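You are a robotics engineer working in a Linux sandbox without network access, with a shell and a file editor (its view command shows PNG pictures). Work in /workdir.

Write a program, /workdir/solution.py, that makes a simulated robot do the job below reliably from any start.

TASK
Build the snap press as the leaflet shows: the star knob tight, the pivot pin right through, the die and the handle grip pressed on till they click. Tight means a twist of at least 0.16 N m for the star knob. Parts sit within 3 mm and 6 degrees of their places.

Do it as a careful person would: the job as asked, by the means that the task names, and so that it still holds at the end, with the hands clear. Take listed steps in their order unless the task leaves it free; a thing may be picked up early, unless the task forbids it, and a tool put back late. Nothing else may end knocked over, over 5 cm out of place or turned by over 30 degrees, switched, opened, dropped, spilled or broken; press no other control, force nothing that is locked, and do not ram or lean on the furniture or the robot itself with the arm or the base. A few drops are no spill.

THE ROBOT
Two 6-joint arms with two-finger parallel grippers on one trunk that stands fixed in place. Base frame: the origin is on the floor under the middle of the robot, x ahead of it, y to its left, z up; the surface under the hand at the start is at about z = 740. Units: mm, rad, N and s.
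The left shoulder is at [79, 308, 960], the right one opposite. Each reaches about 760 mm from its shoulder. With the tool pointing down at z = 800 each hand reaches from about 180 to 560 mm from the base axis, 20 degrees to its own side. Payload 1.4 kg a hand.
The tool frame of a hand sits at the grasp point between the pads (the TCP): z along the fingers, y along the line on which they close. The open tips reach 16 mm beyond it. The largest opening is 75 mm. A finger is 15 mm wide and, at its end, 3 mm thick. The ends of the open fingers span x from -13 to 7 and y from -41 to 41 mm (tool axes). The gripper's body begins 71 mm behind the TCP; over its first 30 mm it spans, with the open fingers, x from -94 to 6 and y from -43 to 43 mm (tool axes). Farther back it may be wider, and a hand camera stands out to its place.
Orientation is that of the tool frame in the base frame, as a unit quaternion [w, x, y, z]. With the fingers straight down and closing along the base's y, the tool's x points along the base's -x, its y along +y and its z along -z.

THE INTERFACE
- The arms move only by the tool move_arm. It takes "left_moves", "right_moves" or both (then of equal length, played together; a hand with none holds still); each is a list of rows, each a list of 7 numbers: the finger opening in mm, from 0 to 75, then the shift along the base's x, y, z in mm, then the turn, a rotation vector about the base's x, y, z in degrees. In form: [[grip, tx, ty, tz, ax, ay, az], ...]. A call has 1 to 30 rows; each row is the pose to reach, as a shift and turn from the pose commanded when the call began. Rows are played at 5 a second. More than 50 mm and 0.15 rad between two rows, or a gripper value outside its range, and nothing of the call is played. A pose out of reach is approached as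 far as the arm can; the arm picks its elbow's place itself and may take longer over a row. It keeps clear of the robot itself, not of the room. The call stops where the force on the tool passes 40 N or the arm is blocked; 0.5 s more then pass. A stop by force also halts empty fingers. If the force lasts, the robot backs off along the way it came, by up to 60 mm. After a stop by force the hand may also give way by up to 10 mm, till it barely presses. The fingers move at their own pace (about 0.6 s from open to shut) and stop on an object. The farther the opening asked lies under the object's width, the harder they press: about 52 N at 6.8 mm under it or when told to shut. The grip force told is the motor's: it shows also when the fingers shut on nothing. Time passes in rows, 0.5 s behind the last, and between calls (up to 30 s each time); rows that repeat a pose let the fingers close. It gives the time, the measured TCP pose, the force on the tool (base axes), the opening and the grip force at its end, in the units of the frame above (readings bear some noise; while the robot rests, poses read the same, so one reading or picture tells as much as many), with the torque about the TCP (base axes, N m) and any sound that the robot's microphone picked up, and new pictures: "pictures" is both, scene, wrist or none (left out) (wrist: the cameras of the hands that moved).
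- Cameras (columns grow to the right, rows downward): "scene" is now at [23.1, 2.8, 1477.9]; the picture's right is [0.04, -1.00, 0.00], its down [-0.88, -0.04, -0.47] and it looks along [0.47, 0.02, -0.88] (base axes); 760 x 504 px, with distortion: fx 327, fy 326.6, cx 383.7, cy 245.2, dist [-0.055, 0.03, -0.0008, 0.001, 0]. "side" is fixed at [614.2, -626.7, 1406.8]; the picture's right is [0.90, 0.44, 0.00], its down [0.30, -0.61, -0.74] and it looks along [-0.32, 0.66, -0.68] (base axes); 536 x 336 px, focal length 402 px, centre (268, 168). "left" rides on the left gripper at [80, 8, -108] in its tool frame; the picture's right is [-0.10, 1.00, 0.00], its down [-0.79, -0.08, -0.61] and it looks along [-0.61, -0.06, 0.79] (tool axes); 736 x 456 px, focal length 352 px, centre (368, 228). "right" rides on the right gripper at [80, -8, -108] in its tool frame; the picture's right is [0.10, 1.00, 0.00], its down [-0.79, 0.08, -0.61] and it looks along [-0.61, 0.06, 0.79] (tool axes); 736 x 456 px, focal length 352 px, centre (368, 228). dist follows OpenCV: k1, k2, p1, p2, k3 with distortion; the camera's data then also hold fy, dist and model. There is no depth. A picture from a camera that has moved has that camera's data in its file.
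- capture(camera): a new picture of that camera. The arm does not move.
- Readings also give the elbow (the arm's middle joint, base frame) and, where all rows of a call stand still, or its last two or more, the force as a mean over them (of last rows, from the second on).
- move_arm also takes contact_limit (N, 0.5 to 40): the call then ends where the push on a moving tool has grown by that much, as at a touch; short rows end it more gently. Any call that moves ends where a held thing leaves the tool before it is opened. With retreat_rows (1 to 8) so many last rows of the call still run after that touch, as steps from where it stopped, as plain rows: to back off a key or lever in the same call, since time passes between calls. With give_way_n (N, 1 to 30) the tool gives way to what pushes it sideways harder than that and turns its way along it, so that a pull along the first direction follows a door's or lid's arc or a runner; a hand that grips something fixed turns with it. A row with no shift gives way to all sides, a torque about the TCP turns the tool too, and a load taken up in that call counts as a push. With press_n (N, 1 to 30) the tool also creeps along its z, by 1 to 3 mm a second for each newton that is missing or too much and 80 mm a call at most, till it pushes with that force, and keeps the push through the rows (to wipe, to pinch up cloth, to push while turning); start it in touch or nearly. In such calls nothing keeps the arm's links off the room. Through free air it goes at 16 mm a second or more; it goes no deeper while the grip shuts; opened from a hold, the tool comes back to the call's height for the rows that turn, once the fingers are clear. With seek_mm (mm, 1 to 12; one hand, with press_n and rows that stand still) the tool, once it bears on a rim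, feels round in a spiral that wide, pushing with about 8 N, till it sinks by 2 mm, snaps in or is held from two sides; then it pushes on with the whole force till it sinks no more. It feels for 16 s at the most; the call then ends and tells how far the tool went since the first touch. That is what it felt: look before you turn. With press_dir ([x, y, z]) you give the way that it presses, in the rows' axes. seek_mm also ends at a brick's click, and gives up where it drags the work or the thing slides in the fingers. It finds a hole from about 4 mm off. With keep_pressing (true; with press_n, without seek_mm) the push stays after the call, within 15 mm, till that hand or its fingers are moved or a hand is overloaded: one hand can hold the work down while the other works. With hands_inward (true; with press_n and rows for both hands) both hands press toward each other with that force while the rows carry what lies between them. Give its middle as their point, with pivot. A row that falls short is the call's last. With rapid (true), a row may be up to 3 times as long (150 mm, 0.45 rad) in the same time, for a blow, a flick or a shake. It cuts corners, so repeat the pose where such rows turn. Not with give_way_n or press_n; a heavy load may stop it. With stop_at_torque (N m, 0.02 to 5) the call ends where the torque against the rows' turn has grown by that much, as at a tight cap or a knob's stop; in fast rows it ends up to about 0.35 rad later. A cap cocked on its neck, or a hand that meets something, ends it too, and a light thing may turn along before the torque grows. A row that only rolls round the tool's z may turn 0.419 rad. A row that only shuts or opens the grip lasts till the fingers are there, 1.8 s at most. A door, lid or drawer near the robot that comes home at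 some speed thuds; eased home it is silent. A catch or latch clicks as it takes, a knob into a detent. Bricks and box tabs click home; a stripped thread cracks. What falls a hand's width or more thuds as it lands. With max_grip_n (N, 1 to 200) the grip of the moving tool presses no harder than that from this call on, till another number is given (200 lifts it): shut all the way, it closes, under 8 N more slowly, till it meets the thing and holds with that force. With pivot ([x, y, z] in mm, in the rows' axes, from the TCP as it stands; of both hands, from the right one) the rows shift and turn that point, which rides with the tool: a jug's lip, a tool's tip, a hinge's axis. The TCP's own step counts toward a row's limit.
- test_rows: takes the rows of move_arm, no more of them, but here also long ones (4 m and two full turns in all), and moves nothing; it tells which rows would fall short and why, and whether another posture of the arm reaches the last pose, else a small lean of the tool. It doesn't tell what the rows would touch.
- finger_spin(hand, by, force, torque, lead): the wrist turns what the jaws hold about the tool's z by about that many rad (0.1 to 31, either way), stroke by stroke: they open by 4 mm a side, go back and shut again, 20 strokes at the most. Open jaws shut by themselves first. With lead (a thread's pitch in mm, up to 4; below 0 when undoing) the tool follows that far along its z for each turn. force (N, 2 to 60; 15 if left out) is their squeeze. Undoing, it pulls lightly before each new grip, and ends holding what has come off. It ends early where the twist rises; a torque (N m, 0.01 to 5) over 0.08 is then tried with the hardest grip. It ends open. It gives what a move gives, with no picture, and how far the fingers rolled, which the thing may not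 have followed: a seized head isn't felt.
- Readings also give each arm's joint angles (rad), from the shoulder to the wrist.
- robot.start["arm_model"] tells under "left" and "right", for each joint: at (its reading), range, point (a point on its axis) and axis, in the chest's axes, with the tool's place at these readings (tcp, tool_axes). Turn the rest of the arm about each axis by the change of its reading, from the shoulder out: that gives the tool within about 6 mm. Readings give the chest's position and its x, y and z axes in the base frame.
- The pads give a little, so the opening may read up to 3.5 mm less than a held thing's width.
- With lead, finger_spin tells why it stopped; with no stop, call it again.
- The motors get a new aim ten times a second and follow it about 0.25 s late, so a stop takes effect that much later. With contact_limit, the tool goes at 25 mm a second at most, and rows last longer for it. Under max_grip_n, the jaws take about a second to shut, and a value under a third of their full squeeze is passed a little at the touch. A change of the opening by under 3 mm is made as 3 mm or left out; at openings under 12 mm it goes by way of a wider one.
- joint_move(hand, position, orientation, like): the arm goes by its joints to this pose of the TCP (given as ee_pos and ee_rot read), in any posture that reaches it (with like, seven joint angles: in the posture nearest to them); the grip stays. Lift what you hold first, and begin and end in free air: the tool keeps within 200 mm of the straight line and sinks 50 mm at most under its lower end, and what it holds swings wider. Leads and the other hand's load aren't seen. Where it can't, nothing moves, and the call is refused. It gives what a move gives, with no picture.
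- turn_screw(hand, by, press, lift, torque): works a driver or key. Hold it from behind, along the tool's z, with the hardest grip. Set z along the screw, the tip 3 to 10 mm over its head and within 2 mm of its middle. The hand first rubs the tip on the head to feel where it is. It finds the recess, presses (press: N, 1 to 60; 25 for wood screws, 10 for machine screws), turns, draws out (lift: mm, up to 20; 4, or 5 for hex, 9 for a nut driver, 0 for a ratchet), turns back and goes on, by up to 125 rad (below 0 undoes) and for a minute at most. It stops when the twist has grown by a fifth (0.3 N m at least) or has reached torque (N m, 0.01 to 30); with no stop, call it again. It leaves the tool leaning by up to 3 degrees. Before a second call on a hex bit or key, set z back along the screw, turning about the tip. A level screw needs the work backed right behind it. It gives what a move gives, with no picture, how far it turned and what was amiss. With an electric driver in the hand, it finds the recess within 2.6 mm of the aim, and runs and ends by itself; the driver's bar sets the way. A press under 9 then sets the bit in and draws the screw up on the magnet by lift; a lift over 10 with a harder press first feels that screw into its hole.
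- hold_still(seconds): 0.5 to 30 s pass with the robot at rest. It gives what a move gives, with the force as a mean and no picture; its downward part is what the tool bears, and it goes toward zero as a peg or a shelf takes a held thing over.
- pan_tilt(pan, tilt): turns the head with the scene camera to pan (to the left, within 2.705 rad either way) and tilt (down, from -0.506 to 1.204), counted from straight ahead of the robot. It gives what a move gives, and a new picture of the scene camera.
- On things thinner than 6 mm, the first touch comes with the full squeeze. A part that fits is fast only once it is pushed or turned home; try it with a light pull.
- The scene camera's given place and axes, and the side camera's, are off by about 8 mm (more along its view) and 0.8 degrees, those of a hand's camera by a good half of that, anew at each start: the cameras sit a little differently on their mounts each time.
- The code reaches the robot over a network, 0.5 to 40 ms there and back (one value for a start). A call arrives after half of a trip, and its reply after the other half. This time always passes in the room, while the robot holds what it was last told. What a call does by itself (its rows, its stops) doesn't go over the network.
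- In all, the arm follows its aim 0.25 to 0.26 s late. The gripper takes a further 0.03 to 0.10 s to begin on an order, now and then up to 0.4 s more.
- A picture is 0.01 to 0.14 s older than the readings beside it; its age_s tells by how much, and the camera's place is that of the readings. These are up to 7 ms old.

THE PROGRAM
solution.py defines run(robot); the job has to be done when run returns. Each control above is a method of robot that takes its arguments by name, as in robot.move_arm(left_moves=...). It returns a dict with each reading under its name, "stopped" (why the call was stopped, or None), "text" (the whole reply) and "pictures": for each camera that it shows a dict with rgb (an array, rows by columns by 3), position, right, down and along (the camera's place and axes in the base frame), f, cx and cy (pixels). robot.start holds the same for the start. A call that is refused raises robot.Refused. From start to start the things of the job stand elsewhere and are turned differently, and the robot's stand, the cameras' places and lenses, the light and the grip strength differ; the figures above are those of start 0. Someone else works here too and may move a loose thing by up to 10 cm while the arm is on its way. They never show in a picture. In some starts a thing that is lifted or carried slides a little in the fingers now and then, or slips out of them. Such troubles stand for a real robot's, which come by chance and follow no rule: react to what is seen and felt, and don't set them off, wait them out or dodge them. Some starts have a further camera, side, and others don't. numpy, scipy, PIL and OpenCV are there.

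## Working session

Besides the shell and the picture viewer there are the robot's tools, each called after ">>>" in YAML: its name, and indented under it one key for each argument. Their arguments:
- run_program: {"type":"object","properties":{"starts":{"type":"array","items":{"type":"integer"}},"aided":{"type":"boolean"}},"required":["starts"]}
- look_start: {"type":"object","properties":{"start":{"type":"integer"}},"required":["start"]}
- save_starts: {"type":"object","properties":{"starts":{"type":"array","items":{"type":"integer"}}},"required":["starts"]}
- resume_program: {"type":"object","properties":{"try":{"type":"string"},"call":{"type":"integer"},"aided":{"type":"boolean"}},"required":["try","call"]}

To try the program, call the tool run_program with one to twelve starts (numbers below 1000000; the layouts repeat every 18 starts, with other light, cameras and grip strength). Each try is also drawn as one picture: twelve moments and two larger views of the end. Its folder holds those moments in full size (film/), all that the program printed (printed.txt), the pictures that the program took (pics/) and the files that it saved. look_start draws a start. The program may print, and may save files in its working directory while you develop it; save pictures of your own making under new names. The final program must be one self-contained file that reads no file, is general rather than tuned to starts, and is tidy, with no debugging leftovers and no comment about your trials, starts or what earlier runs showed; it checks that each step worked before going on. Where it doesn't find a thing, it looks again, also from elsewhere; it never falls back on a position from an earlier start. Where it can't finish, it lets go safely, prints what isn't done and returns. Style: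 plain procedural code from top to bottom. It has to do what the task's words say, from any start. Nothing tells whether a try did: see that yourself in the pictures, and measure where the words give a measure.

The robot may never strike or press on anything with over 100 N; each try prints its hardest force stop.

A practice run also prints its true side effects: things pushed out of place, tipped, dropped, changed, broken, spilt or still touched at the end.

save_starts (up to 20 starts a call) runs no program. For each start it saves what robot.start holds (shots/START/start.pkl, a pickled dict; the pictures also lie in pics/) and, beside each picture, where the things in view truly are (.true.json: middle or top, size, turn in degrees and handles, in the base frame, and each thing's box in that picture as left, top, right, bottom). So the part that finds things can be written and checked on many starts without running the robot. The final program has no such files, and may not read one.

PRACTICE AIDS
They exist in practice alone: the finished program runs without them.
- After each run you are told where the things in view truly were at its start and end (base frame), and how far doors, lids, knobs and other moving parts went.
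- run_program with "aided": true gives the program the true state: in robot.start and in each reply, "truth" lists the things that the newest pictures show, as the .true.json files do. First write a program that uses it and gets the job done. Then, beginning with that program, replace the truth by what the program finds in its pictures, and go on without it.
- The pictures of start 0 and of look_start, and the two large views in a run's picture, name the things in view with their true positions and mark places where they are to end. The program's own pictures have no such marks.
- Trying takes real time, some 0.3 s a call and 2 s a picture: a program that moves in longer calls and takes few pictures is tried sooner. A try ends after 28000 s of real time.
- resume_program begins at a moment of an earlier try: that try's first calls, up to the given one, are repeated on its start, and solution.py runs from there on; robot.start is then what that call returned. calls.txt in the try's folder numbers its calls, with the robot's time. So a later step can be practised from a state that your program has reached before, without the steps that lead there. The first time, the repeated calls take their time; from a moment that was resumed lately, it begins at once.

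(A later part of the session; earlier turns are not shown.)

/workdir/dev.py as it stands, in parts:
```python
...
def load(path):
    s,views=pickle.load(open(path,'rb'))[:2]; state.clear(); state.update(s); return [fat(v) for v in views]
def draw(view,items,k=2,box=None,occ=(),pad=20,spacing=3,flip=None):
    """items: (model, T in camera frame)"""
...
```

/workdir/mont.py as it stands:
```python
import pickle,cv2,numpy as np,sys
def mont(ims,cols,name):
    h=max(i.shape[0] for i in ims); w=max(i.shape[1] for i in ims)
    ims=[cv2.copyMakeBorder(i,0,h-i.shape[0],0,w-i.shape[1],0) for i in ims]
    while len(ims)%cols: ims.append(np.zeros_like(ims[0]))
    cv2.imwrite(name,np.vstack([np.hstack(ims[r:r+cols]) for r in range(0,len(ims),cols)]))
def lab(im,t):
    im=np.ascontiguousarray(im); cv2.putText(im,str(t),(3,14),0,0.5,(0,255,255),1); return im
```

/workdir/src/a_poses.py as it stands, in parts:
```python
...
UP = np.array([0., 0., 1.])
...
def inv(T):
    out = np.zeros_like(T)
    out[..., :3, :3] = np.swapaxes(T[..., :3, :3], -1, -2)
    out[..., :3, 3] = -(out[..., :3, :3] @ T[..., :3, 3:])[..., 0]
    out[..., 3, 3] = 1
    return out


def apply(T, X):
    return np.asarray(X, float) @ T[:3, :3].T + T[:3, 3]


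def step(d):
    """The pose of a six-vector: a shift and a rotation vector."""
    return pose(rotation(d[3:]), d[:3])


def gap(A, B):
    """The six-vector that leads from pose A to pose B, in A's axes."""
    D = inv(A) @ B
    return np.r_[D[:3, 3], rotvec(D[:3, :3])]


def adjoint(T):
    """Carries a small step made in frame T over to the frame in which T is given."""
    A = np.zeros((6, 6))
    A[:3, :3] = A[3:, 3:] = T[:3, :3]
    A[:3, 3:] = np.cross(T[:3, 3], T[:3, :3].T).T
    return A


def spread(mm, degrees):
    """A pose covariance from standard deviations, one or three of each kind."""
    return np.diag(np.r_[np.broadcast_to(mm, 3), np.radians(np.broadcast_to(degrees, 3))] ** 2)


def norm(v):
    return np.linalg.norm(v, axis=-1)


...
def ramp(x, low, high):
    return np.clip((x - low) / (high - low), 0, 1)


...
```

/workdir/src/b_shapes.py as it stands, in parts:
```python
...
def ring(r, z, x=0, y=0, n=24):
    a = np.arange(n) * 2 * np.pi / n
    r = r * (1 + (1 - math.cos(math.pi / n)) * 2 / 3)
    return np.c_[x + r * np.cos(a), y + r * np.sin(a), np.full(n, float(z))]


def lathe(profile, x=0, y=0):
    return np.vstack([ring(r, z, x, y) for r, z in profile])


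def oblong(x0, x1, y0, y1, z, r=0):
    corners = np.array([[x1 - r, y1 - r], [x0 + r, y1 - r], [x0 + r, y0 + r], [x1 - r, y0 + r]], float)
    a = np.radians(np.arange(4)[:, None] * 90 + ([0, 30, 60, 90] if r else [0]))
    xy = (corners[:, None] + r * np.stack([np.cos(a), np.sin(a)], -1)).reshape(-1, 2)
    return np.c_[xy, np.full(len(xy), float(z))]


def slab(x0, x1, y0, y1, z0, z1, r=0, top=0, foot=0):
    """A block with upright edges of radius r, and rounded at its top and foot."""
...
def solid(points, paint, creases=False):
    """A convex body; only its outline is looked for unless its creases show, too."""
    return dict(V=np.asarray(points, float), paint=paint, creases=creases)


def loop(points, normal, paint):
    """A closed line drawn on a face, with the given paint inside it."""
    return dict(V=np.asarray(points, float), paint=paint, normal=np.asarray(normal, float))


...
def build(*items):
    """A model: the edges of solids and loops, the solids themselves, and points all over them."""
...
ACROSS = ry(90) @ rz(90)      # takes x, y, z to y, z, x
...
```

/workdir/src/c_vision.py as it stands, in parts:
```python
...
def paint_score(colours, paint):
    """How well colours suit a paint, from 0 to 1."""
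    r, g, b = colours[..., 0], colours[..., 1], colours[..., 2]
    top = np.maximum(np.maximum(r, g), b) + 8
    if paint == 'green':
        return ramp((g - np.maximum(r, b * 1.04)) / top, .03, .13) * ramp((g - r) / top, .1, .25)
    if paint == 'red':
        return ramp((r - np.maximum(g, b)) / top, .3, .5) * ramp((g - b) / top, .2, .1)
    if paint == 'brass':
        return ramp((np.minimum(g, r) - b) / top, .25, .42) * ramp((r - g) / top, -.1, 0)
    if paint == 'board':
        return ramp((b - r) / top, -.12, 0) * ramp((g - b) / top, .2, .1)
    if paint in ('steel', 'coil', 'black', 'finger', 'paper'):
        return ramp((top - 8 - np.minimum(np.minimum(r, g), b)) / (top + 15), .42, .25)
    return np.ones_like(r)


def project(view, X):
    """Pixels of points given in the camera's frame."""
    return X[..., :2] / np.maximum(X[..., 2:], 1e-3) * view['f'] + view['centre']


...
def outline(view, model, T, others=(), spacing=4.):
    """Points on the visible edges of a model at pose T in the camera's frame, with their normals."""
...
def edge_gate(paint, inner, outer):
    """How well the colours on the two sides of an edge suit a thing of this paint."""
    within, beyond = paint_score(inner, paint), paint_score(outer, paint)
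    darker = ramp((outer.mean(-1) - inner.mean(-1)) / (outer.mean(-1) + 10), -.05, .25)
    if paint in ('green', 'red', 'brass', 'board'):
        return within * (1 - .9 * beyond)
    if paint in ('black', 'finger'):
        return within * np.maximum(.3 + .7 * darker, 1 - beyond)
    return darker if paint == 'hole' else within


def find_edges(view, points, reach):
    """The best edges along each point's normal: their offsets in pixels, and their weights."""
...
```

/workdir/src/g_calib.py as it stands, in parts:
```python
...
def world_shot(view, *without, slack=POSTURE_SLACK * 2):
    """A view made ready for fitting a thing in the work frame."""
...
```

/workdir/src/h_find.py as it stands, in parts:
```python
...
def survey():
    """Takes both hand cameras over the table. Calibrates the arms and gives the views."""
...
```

View /workdir/v/a.png

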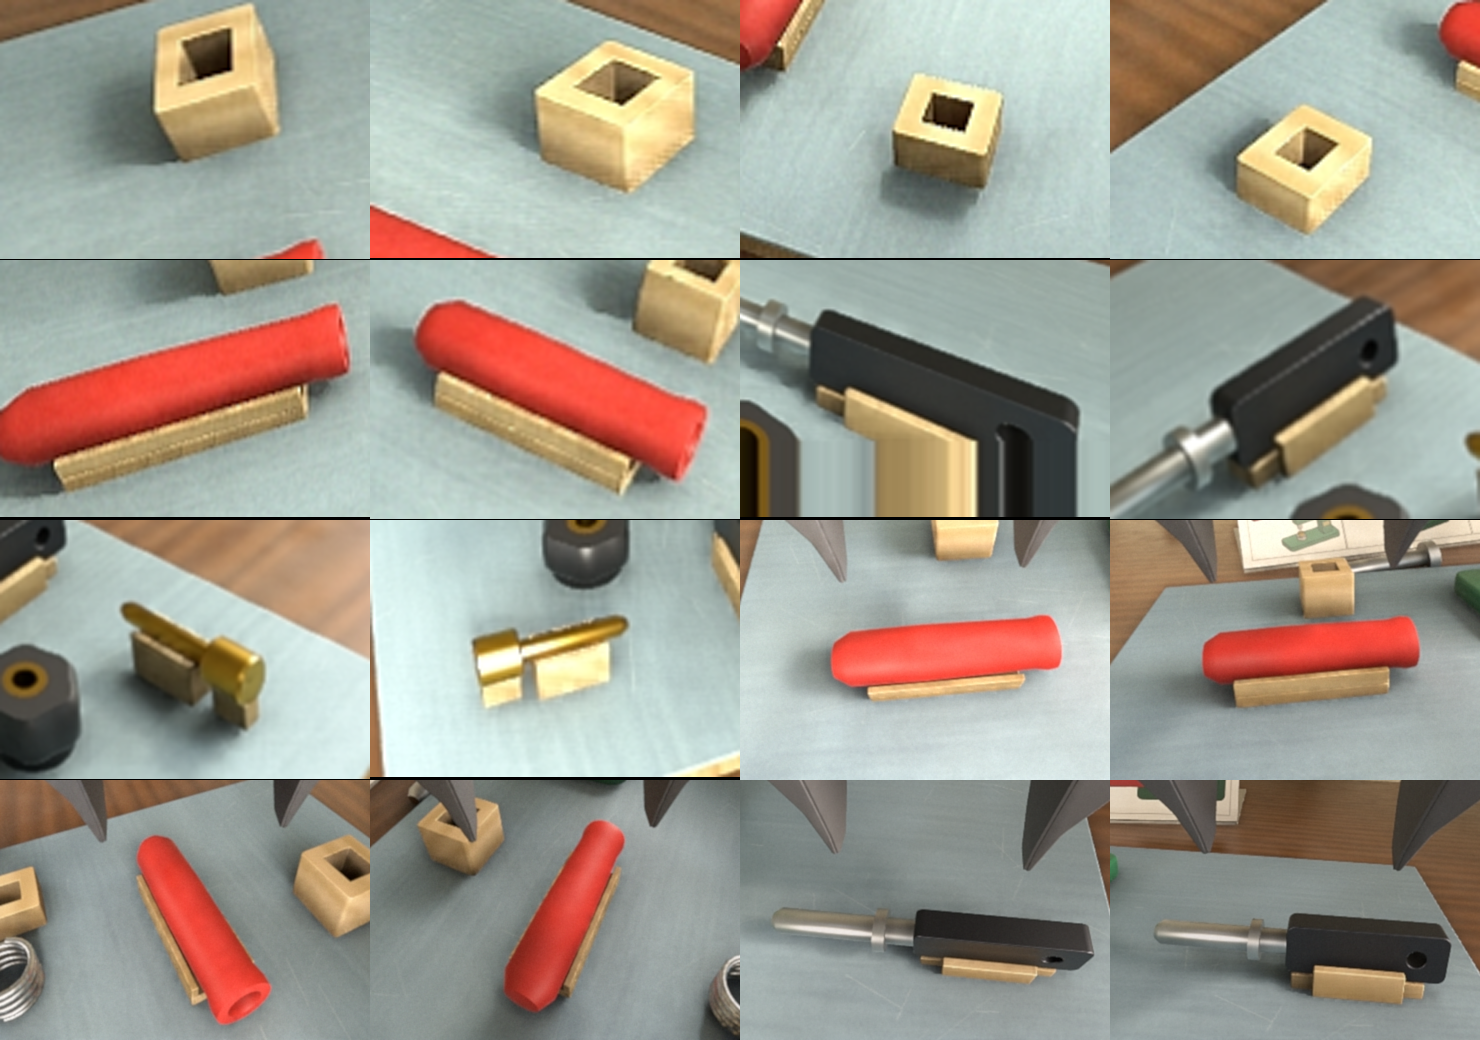

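```bash
cd /workdir && cat > sf.py <<'E'
from dev import *
def shapefit(make,par,free,data,rounds=((6,2.5),(5,1.6),(4,1.1),(4,.9),(4,.8)),psig=3.,slack=spread(3,.6),quiet=False):
    """data: list of [view,T,occ]; updates T in place"""
    par=dict(par); p0=np.array([par[k] for k in free]); T0=[d[1].copy() for d in data]
    for reach,s in rounds:
        m=build(*make(par)); dV=[]
        for k in free:
            q=dict(par); q[k]+=.02; dV.append((np.vstack([i['V'] for i in make(q)])-m['V'])/.02)
        dV=np.array(dV); obs=[]
        for v,T,occ in data:
            o=outline(v,m,T,occ,3); e=m['ends'][o['edge']]; a,b=m['V'][e[:,0]],m['V'][e[:,1]]; t=(norm(o['X']-a)/np.maximum(norm(b-a),1e-6))[:,None]
            o['dX']=dV[:,e[:,0]]*(1-t)+dV[:,e[:,1]]*t
            obs.append((o,find_edges(v,o,reach)) if len(t)>5 else None)
        for it in range(4):
            n=len(free); Hs=np.eye(n)/psig**2; gs=-(np.array([par[k] for k in free])-p0)/psig**2; back=[]; sc=[]
            for d,ob,t0 in zip(data,obs,T0):
                if ob is None: back.append(None); continue
                o,(off,wt)=ob; view,T=d[0],d[1]; X=apply(T,o['X'])
                moved=np.sum((project(view,X)-o['uv'])*o['normal'],1); near=wt*np.exp(-.5*((off-moved[:,None])/s)**2); tot=near.sum(1)
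                r=(near*off).sum(1)/np.maximum(tot,1e-9)-moved; w=tot/(tot+.25); sc.append(near.max(1).mean())
                a=np.c_[o['normal'],-np.sum(o['normal']*X[:,:2],1)/X[:,2]]*view['f']/X[:,2:]@T[:3,:3]; J=np.c_[a,np.cross(o['X'],a)]
                Jp=np.einsum('ij,kij->ik',a,o['dX']); c=adjoint(inv(T)); P=np.linalg.inv(c@slack@c.T)
                A=J.T@(J*w[:,None])+P; B=J.T@(Jp*w[:,None]); ga=J.T@(w*r)-P@gap(t0,T)
                Ai=np.linalg.inv(A); Hs+=Jp.T@(Jp*w[:,None])-B.T@Ai@B; gs+=Jp.T@(w*r)-B.T@Ai@ga; back.append((Ai,B,ga))
            dp=np.linalg.solve(Hs,gs)
            for k,x in zip(free,dp): par[k]+=x
            for d,ob,bk in zip(data,obs,back):
                if bk: d[1]=d[1]@step(bk[0]@(bk[2]-bk[1]@dp)); ob[0]['X']=ob[0]['X']+np.einsum('k,kij->ij',dp,ob[0]['dX'])
    sd=np.sqrt(np.diag(np.linalg.inv(Hs)))
    if not quiet: print(' '.join(f'{k}={par[k]:.2f}'+(f'({x:.1f})' if x>.15 else '') for k,x in zip(free,sd))); print('score',np.mean(sc).round(2),np.min(sc).round(2))
    return par
E
python3 - <<'E'
def sub(f,a,b):
    s=open(f).read(); assert a in s,(f,a); open(f,'w').write(s.replace(a,b))
sub('/workdir/src/c_vision.py',"""    if paint == 'board':
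""","""    if paint == 'wood':
        return ramp((r - b) / top, .1, .2) * ramp((r - g) / top, .3, .2)
    if paint == 'board':
""")
sub('/workdir/src/c_vision.py',"if paint in ('green', 'red', 'brass', 'board'):\n        return","if paint in ('green', 'red', 'brass', 'board', 'wood'):\n        return")
E
cat > f_press.py <<'E'
from sf import *
P=dict(px=42,y0=-100,y1=105,ph=16,pr=13,pt=3,pf=3.5,cw=19,ch=85,cr=3.5,ct=3.5,qw=11,qh=113,qc=1.8,qz=3.3,sr=3.9,sh=130,ar=17,ah=29,hr=6,l0=45,l1=63.6,lw=15.2,bx0=-190,bx1=90,by0=-330,by1=330,bz=0,
 ax=15,ay=210,aw=17,at=30,ai=9,dx=-125,dy=280,dw=15,dt=18,di=7)
def press(p):
    rim = oblong(p['bx0'],p['bx1'],p['by0'],p['by1'],p['bz'])
    rim = np.vstack([np.linspace(rim[k], rim[(k + 1) % 4], 12, endpoint=False) for k in range(4)])
    post = np.vstack([oblong(-w, w, -60 - w, w - 60, z) for w, z in ((p['qw'], p['ch']), (p['qw'], p['qh']-p['qz']), (p['qw']-p['qc'], p['qh']))])
    c=p['cw']; o=[
        solid(slab(-p['px'], p['px'], p['y0'], p['y1'], 0, p['ph'], p['pr'], p['pt'], p['pf']), 'green'),
        solid(slab(-c, c, -60-c, -60+c, 12, p['ch'], p['cr'], p['ct']), 'green'),
        solid(post, 'steel', True),
        solid(lathe([(p['sr'], p['qh']), (p['sr'], p['sh']-1.5), (2.6, p['sh'])], 0, -60), 'steel'),
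        solid(lathe([(p['ar'], p['ph']), (p['ar'], p['ah'])], 0, 40), 'steel', True),
        loop(ring(p['hr'], p['ah'], 0, 40), UP, 'hole'),
        loop(apply(ACROSS, oblong(-60-p['lw'], -60+p['lw'], p['l0'], p['l1'], -c)), (-1, 0, 0), 'any'),
        loop(rim, UP, 'board')]
    for k in 'ad':
        x,y,w,t,i=[p[k+j] for j in 'xywti']
        o+=[solid(slab(x-w,x+w,y-w,y+w,0,t),'wood'),loop(oblong(x-i,x+i,y-i,y+i,t),UP,'hole')]
    return o
if __name__=='__main__':
    data=[]
    for r in ('010_start18','010_start19','010_start20','011_start21','011_start29','011_start33','011_start34'):
        for v in load(f'runs/{r}/survey.pkl')[1:]:
            if 'sighting' in v:
                s=world_shot(v,'press'); data.append([v,inv(v['sighting'][0]),s['others']])
    P=shapefit(press,P,[k for k in P if k[0] in 'ad' and k[1] in 'xywti'],data[::2],((10,5),(8,3),(6,2),(4,1.2)),5)
    P=shapefit(press,P,[k for k in P if k not in('bz','by0','by1','px','y0')],data,((4,1.2),(4,1),(4,.8),(4,.8),(4,.8)),2)
    m=build(*press(P)); mont([draw(d[0],[(m,d[1])],2,(100,0,640,270),d[2])[::2,::2] if 0 else draw(d[0],[(m,d[1])],1.4,(100,0,640,270),d[2]) for d in (data[0],data[5],data[12],data[30])],2,'v/a.png')
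E
python3 f_press.py
```

```text
ax=30.19 ay=200.31 aw=16.57 at=30.10 ai=8.84 dx=-129.91 dy=270.37 dw=14.65 dt=15.92 di=6.76
score 0.74 0.56
y1=105.01 ph=16.58 pr=13.73 pt=3.85 pf=3.24 cw=19.14 ch=85.32 cr=3.79 ct=3.59 qw=11.03 qh=113.44 qc=1.86 qz=3.20 sr=3.88 sh=130.54 ar=16.97 ah=29.61 hr=5.93 l0=45.59 l1=64.24 lw=15.25 bx0=-190.25 bx1=89.42 ax=30.03 ay=200.29 aw=16.61 at=30.09 ai=8.83 dx=-130.16 dy=270.42 dw=14.61 dt=16.17 di=6.79
score 0.74 0.53
```

```bash
cd /workdir && ls && wc -l src/*.py && cat build.sh && cat body.py
```

```text
body.py
build.sh
dbg.py
dev.py
f_base.py
f_fing.py
f_head.py
f_kin.py
f_kin2.py
f_kin3.py
f_press.py
f_small.py
kin.py
lib0.py
mont.py
pics
runs
sf.py
shapefit.py
shots
solution.py
src
start0
summ.py
t1.py
t2.py
t3.py
t4.py
t5.py
t6.py
t7.py
v
vcore.py
  133 src/a_poses.py
  179 src/b_shapes.py
  183 src/c_vision.py
  113 src/d_arm.py
  139 src/e_plan.py
   84 src/f_move.py
  123 src/g_calib.py
  207 src/h_find.py
   20 src/y_debug.py
 1181 total
#!/bin/bash
cat src/[a-y]_*.py ${1:-src/z_run.py} > solution.py

def run(robot):
    set_up(robot)
    state['fixtures']['unseen'] = block(200, 2000, -2000, 2000, 0, 140), np.eye(4)
    for arm in state['arms'].values():
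        park(arm)
    scene = find_press()
    state['fixtures']['unseen'] = block(-300, 2000, -2000, 2000, 0, 125), np.eye(4)
    state['fixtures']['leaflet'] = block(120, 2000, -2000, 2000, 0, 270), np.eye(4)
    note('site', inv(state['site'])[:3, 3])
    views = survey()
    for arm in state['arms'].values(): note(arm['hand'], arm['model'] * np.where(DOUBT > 1, 1, 57.3))
    pickle.dump((plain_state(), [slim(v) for v in [scene] + views]), open('survey.pkl', 'wb'))
```

```bash
cd /workdir && cat src/a_poses.py src/b_shapes.py src/c_vision.py
```

```text
"""Builds the snap press with two arms and their hand cameras.

Order of work: find the press, calibrate each arm against it, survey the table,
then fit die, head, knob, spring, ram, lever, pin and grip, checking each one.
Poses are 4 x 4 matrices in mm. The work frame belongs to the press: its origin
lies on the board under the base, z points up and y from the column to the anvil.
"""
import functools
import math

import cv2
import numpy as np
from scipy.sparse.csgraph import dijkstra
from scipy.spatial import ConvexHull
from scipy.spatial.transform import Rotation

DEG = math.pi / 180
UP = np.array([0., 0., 1.])
rng = np.random.default_rng(0)
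state = {}


# ------------------------------------------------------------------ poses

def pose(R=None, p=(0, 0, 0)):
    T = np.eye(4)
    if R is not None:
        T[:3, :3] = R
    T[:3, 3] = p
    return T


def shift(x, y, z):
    return pose(None, (x, y, z))


def spin(axis, angle):
    """Turns about x, y or z (axis 0, 1 or 2), one for each angle given."""
    angle = np.asarray(angle, float)
    T = np.tile(np.eye(4), angle.shape + (1, 1))
    i, j = (axis + 1) % 3, (axis + 2) % 3
    T[..., i, i] = T[..., j, j] = np.cos(angle)
    T[..., j, i] = np.sin(angle)
    T[..., i, j] = -np.sin(angle)
    return T


def rx(degrees):
    return spin(0, np.radians(degrees))


def ry(degrees):
    return spin(1, np.radians(degrees))


def rz(degrees):
    return spin(2, np.radians(degrees))


def rotation(vector):
    return cv2.Rodrigues(np.asarray(vector, float).reshape(3))[0]


def rotvec(R):
    return Rotation.from_matrix(R).as_rotvec()


def inv(T):
    out = np.zeros_like(T)
    out[..., :3, :3] = np.swapaxes(T[..., :3, :3], -1, -2)
    out[..., :3, 3] = -(out[..., :3, :3] @ T[..., :3, 3:])[..., 0]
    out[..., 3, 3] = 1
    return out


def apply(T, X):
    return np.asarray(X, float) @ T[:3, :3].T + T[:3, 3]


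def step(d):
    """The pose of a six-vector: a shift and a rotation vector."""
    return pose(rotation(d[3:]), d[:3])


def gap(A, B):
    """The six-vector that leads from pose A to pose B, in A's axes."""
    D = inv(A) @ B
    return np.r_[D[:3, 3], rotvec(D[:3, :3])]


def adjoint(T):
    """Carries a small step made in frame T over to the frame in which T is given."""
    A = np.zeros((6, 6))
    A[:3, :3] = A[3:, 3:] = T[:3, :3]
    A[:3, 3:] = np.cross(T[:3, 3], T[:3, :3].T).T
    return A


def spread(mm, degrees):
    """A pose covariance from standard deviations, one or three of each kind."""
    return np.diag(np.r_[np.broadcast_to(mm, 3), np.radians(np.broadcast_to(degrees, 3))] ** 2)


def norm(v):
    return np.linalg.norm(v, axis=-1)


def unit(v):
    v = np.asarray(v, float)
    return v / np.maximum(norm(v), 1e-9)[..., None]


def angle_between(a, b):
    return np.degrees(np.arccos(np.clip(np.sum(unit(a) * unit(b), -1), -1, 1)))


def swing(a, b):
    """The shortest turn that takes direction a to direction b."""
    return pose(rotation(unit(np.cross(a, b)) * angle_between(a, b) * DEG))


def about(point, turn):
    """A turn made about a point."""
    return pose(None, point) @ turn @ pose(None, -np.asarray(point, float))


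def ramp(x, low, high):
    return np.clip((x - low) / (high - low), 0, 1)


def grid(*axes):
    """Every combination of the given values, as one flat array for each axis."""
    return [a.ravel() for a in np.meshgrid(*axes, indexing='ij')]


# ------------------------------------------------------------------ shapes of the things

PAINTS = ['any', 'green', 'steel', 'brass', 'black', 'red', 'board', 'wood', 'hole', 'finger', 'paper', 'coil', 'none']
SMOOTH, CREASE, DRAWN = range(3)


def ring(r, z, x=0, y=0, n=24):
    a = np.arange(n) * 2 * np.pi / n
    r = r * (1 + (1 - math.cos(math.pi / n)) * 2 / 3)
    return np.c_[x + r * np.cos(a), y + r * np.sin(a), np.full(n, float(z))]


def lathe(profile, x=0, y=0):
    return np.vstack([ring(r, z, x, y) for r, z in profile])


def oblong(x0, x1, y0, y1, z, r=0):
    corners = np.array([[x1 - r, y1 - r], [x0 + r, y1 - r], [x0 + r, y0 + r], [x1 - r, y0 + r]], float)
    a = np.radians(np.arange(4)[:, None] * 90 + ([0, 30, 60, 90] if r else [0]))
    xy = (corners[:, None] + r * np.stack([np.cos(a), np.sin(a)], -1)).reshape(-1, 2)
    return np.c_[xy, np.full(len(xy), float(z))]


def slab(x0, x1, y0, y1, z0, z1, r=0, top=0, foot=0):
    """A block with upright edges of radius r, and rounded at its top and foot."""
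    def layer(inset, z):
        return oblong(x0 + inset, x1 - inset, y0 + inset, y1 - inset, z, max(r - inset, .2) if r else 0)
    low = [layer(foot, z0), layer(.3 * foot, z0 + .3 * foot), layer(0, z0 + foot)] if foot else [layer(0, z0)]
    high = [layer(0, z1 - top), layer(.3 * top, z1 - .3 * top), layer(top, z1)] if top else [layer(0, z1)]
    return np.vstack(low + high)


def solid(points, paint, creases=False):
    """A convex body; only its outline is looked for unless its creases show, too."""
    return dict(V=np.asarray(points, float), paint=paint, creases=creases)


def loop(points, normal, paint):
    """A closed line drawn on a face, with the given paint inside it."""
    return dict(V=np.asarray(points, float), paint=paint, normal=np.asarray(normal, float))


def loop_edges(item):
    P, normal = item['V'], item['normal']
    ends = np.c_[np.arange(len(P)), np.roll(np.arange(len(P)), -1)]
    outward = unit(np.cross(P[ends[:, 1]] - P, normal))
    outward *= np.sign(np.sum(outward * (P - P.mean(0))))
    return ends, np.stack([np.tile(normal, (len(P), 1)), outward], 1), np.full(len(P), DRAWN)


def hull_edges(hull, creases):
    normals = hull.equations[:, :3]
    face, corner = np.nonzero(hull.neighbors > np.arange(len(normals))[:, None])
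    pair = np.stack([normals[face], normals[hull.neighbors[face, corner]]], 1)
    cosine = np.sum(pair[:, 0] * pair[:, 1], 1)
    ends = np.c_[hull.simplices[face, (corner + 1) % 3], hull.simplices[face, (corner + 2) % 3]]
    real = cosine < .99995
    return ends[real], pair[real], np.where((cosine[real] < .8) & creases, CREASE, SMOOTH)


def body(hull, paint):
    """What is needed of a convex solid for hiding and for bumping: planes and a rounded box."""
    P = hull.points[hull.vertices]
    middle, half = (P.max(0) + P.min(0)) / 2, np.ptp(P, axis=0) / 2
    corner = (half[:2].sum() - np.abs(P - middle)[:, :2].sum(1).max()) / (2 - math.sqrt(2))
    return dict(V=P, planes=np.unique(hull.equations.round(4), axis=0), paint=paint, middle=middle,
                radius=norm(P - middle).max(), box=np.r_[half, min(corner, half[0], half[1])])


def build(*items):
    """A model: the edges of solids and loops, the solids themselves, and points all over them."""
    edges, solids, skin, first = [], [], [], 0
    for item in items:
        paint = PAINTS.index(item['paint'])
        if 'normal' in item:
            (ends, normals, kind), owner = loop_edges(item), -1
        else:
            hull = ConvexHull(item['V'])
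            (ends, normals, kind), owner = hull_edges(hull, item['creases']), len(solids)
            solids.append(body(hull, paint))
            skin += [item['V'][ends[:, 0]] * t + item['V'][ends[:, 1]] * (1 - t) for t in np.linspace(0, 1, 12)]
        edges.append((item['V'], ends + first, normals, kind, np.full(len(ends), owner), np.full(len(ends), paint)))
        first += len(item['V'])
    model = dict(zip(('V', 'ends', 'normals', 'kind', 'owner', 'paint'), map(np.concatenate, zip(*edges))))
    skin = np.vstack(skin)
    model['skin'] = skin[np.unique((skin / 11).round(), axis=0, return_index=True)[1]]
    model['solids'] = solids
    model['middle'] = (model['V'].max(0) + model['V'].min(0)) / 2
    return model


ACROSS = ry(90) @ rz(90)      # takes x, y, z to y, z, x
LENGTHWISE = rx(-90)          # takes z to y
BOARD = (-190, 90, -330, 330)
TABLE_Z = -9


def press_model():
    rim = oblong(*BOARD, 0)
    rim = np.vstack([np.linspace(rim[k], rim[(k + 1) % 4], 12, endpoint=False) for k in range(4)])
    post = np.vstack([oblong(-w, w, -60 - w, w - 60, z) for w, z in ((11, 84), (11, 109), (9.2, 112))])
    return build(
        solid(slab(-42, 42, -100, 105, 0, 15, 13, 3, 3.5), 'green'),
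        solid(slab(-19, 19, -79, -41, 12, 84, 3.5, 3.5), 'green'),
        solid(post, 'steel', True),
        solid(lathe([(3.9, 112), (3.9, 128.5), (2.6, 130)], 0, -60), 'steel'),
        solid(lathe([(17, 15), (17, 28)], 0, 40), 'steel', True),
        loop(ring(6, 28, 0, 40), UP, 'hole'),
        loop(apply(ACROSS, oblong(-75.2, -44.8, 44, 62.6, -19)), (-1, 0, 0), 'any'),
        loop(rim, UP, 'board'))


def head_model():
    items = [solid(slab(-19, 19, -22, 120, 0, 30, 6.4, 1.2), 'green'),
             solid(slab(-7.7, 7.7, 48, 76, 28, 61), 'green', True),
             solid(lathe([(10.4, 30), (10.4, 34)], 0, 100), 'steel'),
             loop(ring(8.4, 34, 0, 100), UP, 'hole'),
             loop(ring(8.4, 0, 0, 100), -UP, 'hole'),
             loop(oblong(-11.4, 11.4, -11.4, 11.4, 30), UP, 'hole'),
             loop(oblong(-11.4, 11.4, -11.4, 11.4, 0), -UP, 'hole')]
    for s in (-1, 1):
        items += [solid(slab(*sorted((6.75 * s, 15 * s)), 48, 76, 28, 87, 1.5, 1.2), 'green'),
                  loop(apply(ACROSS, ring(4.1, 15 * s, 62, 73)), (s, 0, 0), 'hole'),
                  loop(apply(ACROSS, ring(4.1, 6.75 * s, 62, 73)), (-s, 0, 0), 'hole')]
    return build(*items)


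def knob_model():
    a = np.radians((np.arange(6)[:, None] * 60 + [-7, 7]).ravel())
    lobes = [np.c_[r * np.cos(a), r * np.sin(a), np.full(12, z)] for r, z in ((16, 6), (17, 8), (17, 20), (15.6, 23))]
    return build(solid(np.vstack(lobes), 'black'), solid(lathe([(13.2, 0), (13.2, 6)]), 'black'),
                 loop(ring(7, 23), UP, 'brass'), loop(ring(4, 23), UP, 'hole'))


def lever_model():
    return build(
        solid(apply(ACROSS, slab(-13.6, 58.5, -12, 12, -5.7, 5.7, 4)), 'black'),
        solid(apply(LENGTHWISE, lathe([(5.4, 58.5), (5.4, 70.6)])), 'steel'),
        solid(apply(LENGTHWISE, lathe([(9, 70.6), (9, 75.6)])), 'steel'),
        solid(apply(LENGTHWISE, lathe([(5.45, 75.6), (5.45, 116.4), (3.7, 120.4)])), 'steel'),
        *[loop(apply(ACROSS, ring(4.15, 5.7 * s)), (s, 0, 0), 'any') for s in (-1, 1)])


def turned_model(paint, *profiles, loops=()):
    return build(*[solid(lathe(profile), paint) for profile in profiles], *loops)


# A finger in sections: z, front and back x, and outer and inner y beyond the pad's face.
FINGER = np.array([[13.8, 5, -5.5, 2.3, 0], [5, 4.4, -14, 4.8, 0], [-6, 4, -24, 6.6, 0], [-20, 5, -36, 10.5, 1],
                   [-38, 5, -55, 18.2, 2.7], [-52, 4, -90, 25, 3]])


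@functools.lru_cache(None)
def fingers(opening):
    items = [solid(slab(-94, 4, -70, 70, -110, -62), 'none')]
    for s in (-1, 1):
        cuts = [[[front, inner, z], [front, outer, z], [back, inner + min(3, .8 * outer), z], [back, inner, z]]
                for z, front, back, outer, inner in FINGER]
        cuts = (np.array(cuts) + [0, opening / 2, 0]) * [1, s, 1]
        items += [solid(np.vstack(cuts[k:k + 2]), 'finger') for k in range(len(cuts) - 1)]
    return build(*items)


# Each part goes on along its own -z.
MODELS = {
    'press': press_model(),
    'die': turned_model('brass', [(2.8, 0), (5.6, 4.4), (5.6, 11)], [(11, 11), (11, 23), (10, 24)]),
    'head': head_model(),
    'knob': knob_model(),
    'spring': turned_model('coil', [(13, 0), (14, 1.2), (14, 18.8), (13, 20)]),
    'ram': turned_model('steel', [(5.8, 0), (8.1, 4.5), (8.1, 80)], [(14.5, 80), (14.5, 89), (13.5, 90)]),
    'lever': lever_model(),
    'pin': turned_model('brass', [(1.8, 0), (3.7, 3.5), (3.7, 36.5)], [(7.5, 36.5), (7.5, 49.2), (6.7, 50)]),
    'grip': turned_model('red', [(11.5, 0), (11.5, 6), (11, 12)], [(11, 12), (11.5, 50), (11.5, 92), (7.7, 100)],
                         loops=[loop(ring(5.4, 0), -UP, 'hole')]),
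}
WEIGHT = {'head': .2, 'ram': .12, 'lever': .1}


# ------------------------------------------------------------------ pictures

def paint_score(colours, paint):
    """How well colours suit a paint, from 0 to 1."""
    r, g, b = colours[..., 0], colours[..., 1], colours[..., 2]
    top = np.maximum(np.maximum(r, g), b) + 8
    if paint == 'green':
        return ramp((g - np.maximum(r, b * 1.04)) / top, .03, .13) * ramp((g - r) / top, .1, .25)
    if paint == 'red':
        return ramp((r - np.maximum(g, b)) / top, .3, .5) * ramp((g - b) / top, .2, .1)
    if paint == 'brass':
        return ramp((np.minimum(g, r) - b) / top, .25, .42) * ramp((r - g) / top, -.1, 0)
    if paint == 'wood':
        return ramp((r - b) / top, .1, .2) * ramp((r - g) / top, .3, .2)
    if paint == 'board':
        return ramp((b - r) / top, -.12, 0) * ramp((g - b) / top, .2, .1)
    if paint in ('steel', 'coil', 'black', 'finger', 'paper'):
        return ramp((top - 8 - np.minimum(np.minimum(r, g), b)) / (top + 15), .42, .25)
    return np.ones_like(r)


def project(view, X):
    """Pixels of points given in the camera's frame."""
    return X[..., :2] / np.maximum(X[..., 2:], 1e-3) * view['f'] + view['centre']


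def in_picture(view, X, border=4):
    uv = project(view, X)
    return (X[..., 2] > 25) & np.all((uv > border) & (uv < np.array(view['rgb'].shape[1::-1]) - 1 - border), -1)


def ray_entry(solid_, eye, rays):
    """At what multiple of their length rays enter a solid; infinite where they miss it."""
    entry = np.full(len(rays), np.inf)
    middle = solid_['middle'] - eye
    near = np.nonzero(middle @ middle - (rays @ middle) ** 2 / np.sum(rays * rays, 1) < solid_['radius'] ** 2)[0]
    if len(near):
        planes = solid_['planes']
        slope = rays[near] @ planes[:, :3].T + 1e-12
        t = -(planes[:, :3] @ eye + planes[:, 3]) / slope
        first, last = np.where(slope < 0, t, -np.inf).max(1), np.where(slope > 0, t, np.inf).min(1)
        entry[near] = np.where((first < last) & (last > 0), first, np.inf)
    return entry


def outline(view, model, T, others=(), spacing=4.):
    """Points on the visible edges of a model at pose T in the camera's frame, with their normals."""
    V, ends, kind = model['V'], model['ends'], model['kind']
    facing = np.einsum('ekj,ej->ek', model['normals'], unit(inv(T)[:3, 3] - V[ends[:, 0]]))
    rim = (facing[:, 0] * facing[:, 1] < 0) & (kind != DRAWN)
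    shown = rim | (kind == CREASE) & (facing.min(1) > .12) | (kind == DRAWN) & (facing[:, 0] > .2)
    shown = np.nonzero(shown & (model['paint'] != PAINTS.index('none')))[0]
    A, B = apply(T, V[ends[shown, 0]]), apply(T, V[ends[shown, 1]])
    length = norm(np.cross(B - A, unit(A + B))) * view['f'] / np.maximum((A[:, 2] + B[:, 2]) / 2, 60)
    run_up = np.cumsum(length)
    stations = np.arange(spacing / 2, length.sum(), spacing)
    k = np.minimum(np.searchsorted(run_up, stations), len(length) - 1)
    X = B[k] - (B - A)[k] * ((run_up[k] - stations) / length[k])[:, None]
    inside = in_picture(view, X)
    edge, along, X = shown[k][inside], (B - A)[k][inside], X[inside]

    def flat(direction):
        return (direction - X * direction[:, 2:] / X[:, 2:])[:, :2]
    normal = unit(flat(along))[:, ::-1] * [1, -1]
    outward = np.where(kind[edge, None] == DRAWN, model['normals'][edge, 1], model['normals'][edge].sum(1))
    normal *= np.where(np.sum(normal * flat(outward @ T[:3, :3].T), 1) < 0, -1, 1)[:, None]

    # One ray just inside each edge tells if it is hidden, one just outside what lies behind it.
    n, aside = len(X), np.c_[normal, np.zeros(len(X))] * X[:, 2:] / view['f']
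    rays = np.vstack([X - .3 * aside, X + 1.5 * aside])
    clear = 1 - .8 / norm(X) - .004 * (kind[edge] == DRAWN)
    seen, behind, depth = np.ones(n, bool), np.zeros(n, int), np.full(n, np.inf)
    for j, (other, place) in enumerate([(model, T)] + list(others)):
        eye, local = inv(place)[:3, 3], rays @ place[:3, :3]
        for number, solid_ in enumerate(other['solids']):
            entry = ray_entry(solid_, eye, local)
            if j == 0:
                entry[np.tile(model['owner'][edge] == number, 2)] = np.inf
            seen &= (entry[:n] > clear) & (entry[n:] > .96)
            behind[entry[n:] < depth] = solid_['paint']
            depth = np.minimum(depth, entry[n:])
    paint = model['paint'][edge]
    faint = (kind[edge] != DRAWN) & (~rim[edge] | (behind == paint))
    seen &= ~(faint & rim[edge] & (depth < 1.012))
    points = dict(X=apply(inv(T), X), uv=project(view, X), normal=normal, paint=paint, faint=faint, edge=edge)
    return {key: value[seen] for key, value in points.items()}


def edge_gate(paint, inner, outer):
    """How well the colours on the two sides of an edge suit a thing of this paint."""
    within, beyond = paint_score(inner, paint), paint_score(outer, paint)
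    darker = ramp((outer.mean(-1) - inner.mean(-1)) / (outer.mean(-1) + 10), -.05, .25)
    if paint in ('green', 'red', 'brass', 'board', 'wood'):
        return within * (1 - .9 * beyond)
    if paint in ('black', 'finger'):
        return within * np.maximum(.3 + .7 * darker, 1 - beyond)
    return darker if paint == 'hole' else within


def find_edges(view, points, reach):
    """The best edges along each point's normal: their offsets in pixels, and their weights."""
    s, normal = np.arange(-reach - 4, reach + 4.01, .5), points['normal']
    colour = 0
    for k in (-1, 0, 1):
        P = (points['uv'] + k * normal[:, ::-1] * [-1, 1])[:, None] + normal[:, None] * s[:, None]
        colour = colour + cv2.remap(view['image'], P.astype(np.float32), None, cv2.INTER_LINEAR,
                                    borderMode=cv2.BORDER_REPLICATE) / 3
    change = colour[:, 3:] - colour[:, :-3]
    grey = change.mean(2)
    slope = np.sqrt(grey ** 2 + 3 * np.mean((change - grey[..., None]) ** 2, 2))
    s, colour = (s[3:] + s[:-3]) / 2, (colour[:, 1:-2] + colour[:, 2:-1]) / 2
    before, peak, after = slope[:, 4:-6], slope[:, 5:-5], slope[:, 6:-4]
    offset = s[5:-5] + .25 * np.clip((after - before) / np.maximum(2 * peak - before - after, 1e-6), -1, 1)
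    inner, outer = colour[:, :-10], colour[:, 10:]
    contrast = peak / (12 + .12 * np.maximum(inner.mean(2), outer.mean(2)))
    weight = contrast ** 2 / (contrast ** 2 + .25) * ((peak >= before) & (peak > after))
    weight *= ramp(peak / (cv2.dilate(slope, np.ones((1, 13), np.uint8))[:, 5:-5] + 1e-3), .1, .6)
    for paint in np.unique(points['paint']):
        i, name = points['paint'] == paint, PAINTS[paint]
        weight[i] *= np.where(points['faint'][i, None], .4 * paint_score(inner[i], name) * paint_score(outer[i], name),
                              .03 + .97 * edge_gate(name, inner[i], outer[i]))
    best = np.argsort(-weight, 1)[:, :5]
    return np.take_along_axis(offset, best, 1), np.take_along_axis(weight, best, 1)


def pull(view, points, edges, T, blur):
    """How the edges found pull on a model at pose T: normal equations for a step, and their support."""
    X, (offset, weight) = apply(T, points['X']), edges
    moved = np.sum((project(view, X) - points['uv']) * points['normal'], 1)
    near = weight * np.exp(-.5 * ((offset - moved[:, None]) / blur) ** 2)
    total = near.sum(1)
    miss = (near * offset).sum(1) / np.maximum(total, 1e-9) - moved
    trust = total / (total + .25) / (blur ** 2 + 1)
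    by_shift = np.c_[points['normal'], -np.sum(points['normal'] * X[:, :2], 1) / X[:, 2]] * view['f'] / X[:, 2:]
    by_shift = by_shift @ T[:3, :3]
    J = np.c_[by_shift, np.cross(points['X'], by_shift)]
    return J.T @ (J * trust[:, None]), J.T @ (trust * miss), near.max(1)[~points['faint']]


WIDE = ((20, (10, 7, 5)), (10, (4, 3, 2)), (5, (2, 1.2, 1)))
NEAR = ((8, (4, 3, 2)), (5, (2, 1.2, 1)))
FINE = ((4, (1.5, 1)),)


def shot(view, camera, slack, others=()):
    """A picture for fitting: its camera's pose, that pose's covariance, and what else stands in it."""
    return dict(view=view, look=inv(camera), slack=slack, others=[(m, inv(camera) @ T) for m, T in others])


def fit(model, T, doubt, shots, rounds=NEAR, prior=None):
    """Lays a model onto the edges in several pictures, from pose T.

    The pose is known beforehand as prior, with covariance doubt. Gives the pose, its covariance,
    the share of its outline that lies on edges, and what each picture says by itself.
    """
    prior, known = T if prior is None else prior, np.linalg.inv(doubt)
    each = [dict(shot=s, T=s['look'] @ T, H=np.zeros((6, 6)), g=np.zeros(6), support=np.zeros(0)) for s in shots]
    H = known
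    for reach, blurs in rounds:
        live = []
        for e in each:
            e['points'] = outline(e['shot']['view'], model, e['T'], e['shot']['others'])
            if len(e['points']['X']) >= 6:
                e['edges'] = find_edges(e['shot']['view'], e['points'], reach)
                live.append(e)
        for blur in np.repeat(blurs, 3):
            H, g = known, -known @ gap(prior, T)
            for e in live:
                e['H'], e['g'], e['support'] = pull(e['shot']['view'], e['points'], e['edges'], e['T'], blur)
                e['g'] = e['g'] + e['H'] @ gap(e['shot']['look'] @ T, e['T'])
                carry = adjoint(inv(e['T']))
                e['slack'] = carry @ e['shot']['slack'] @ carry.T
                e['share'] = np.linalg.inv(np.eye(6) + e['H'] @ e['slack'])
                H, g = H + e['share'] @ e['H'], g + e['share'] @ e['g']
            move = np.linalg.solve(H, g)
            T = T @ step(move)
            for e in live:
                e['g'] = e['g'] - e['H'] @ move
                e['T'] = e['shot']['look'] @ T @ step(e['slack'] @ e['share'] @ e['g'])
    support = np.concatenate([e['support'] for e in each] + [np.zeros(0)])
    return dict(T=T, doubt=np.linalg.inv(H), score=support.sum() / (len(support) + 4), count=len(support), each=each)
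```

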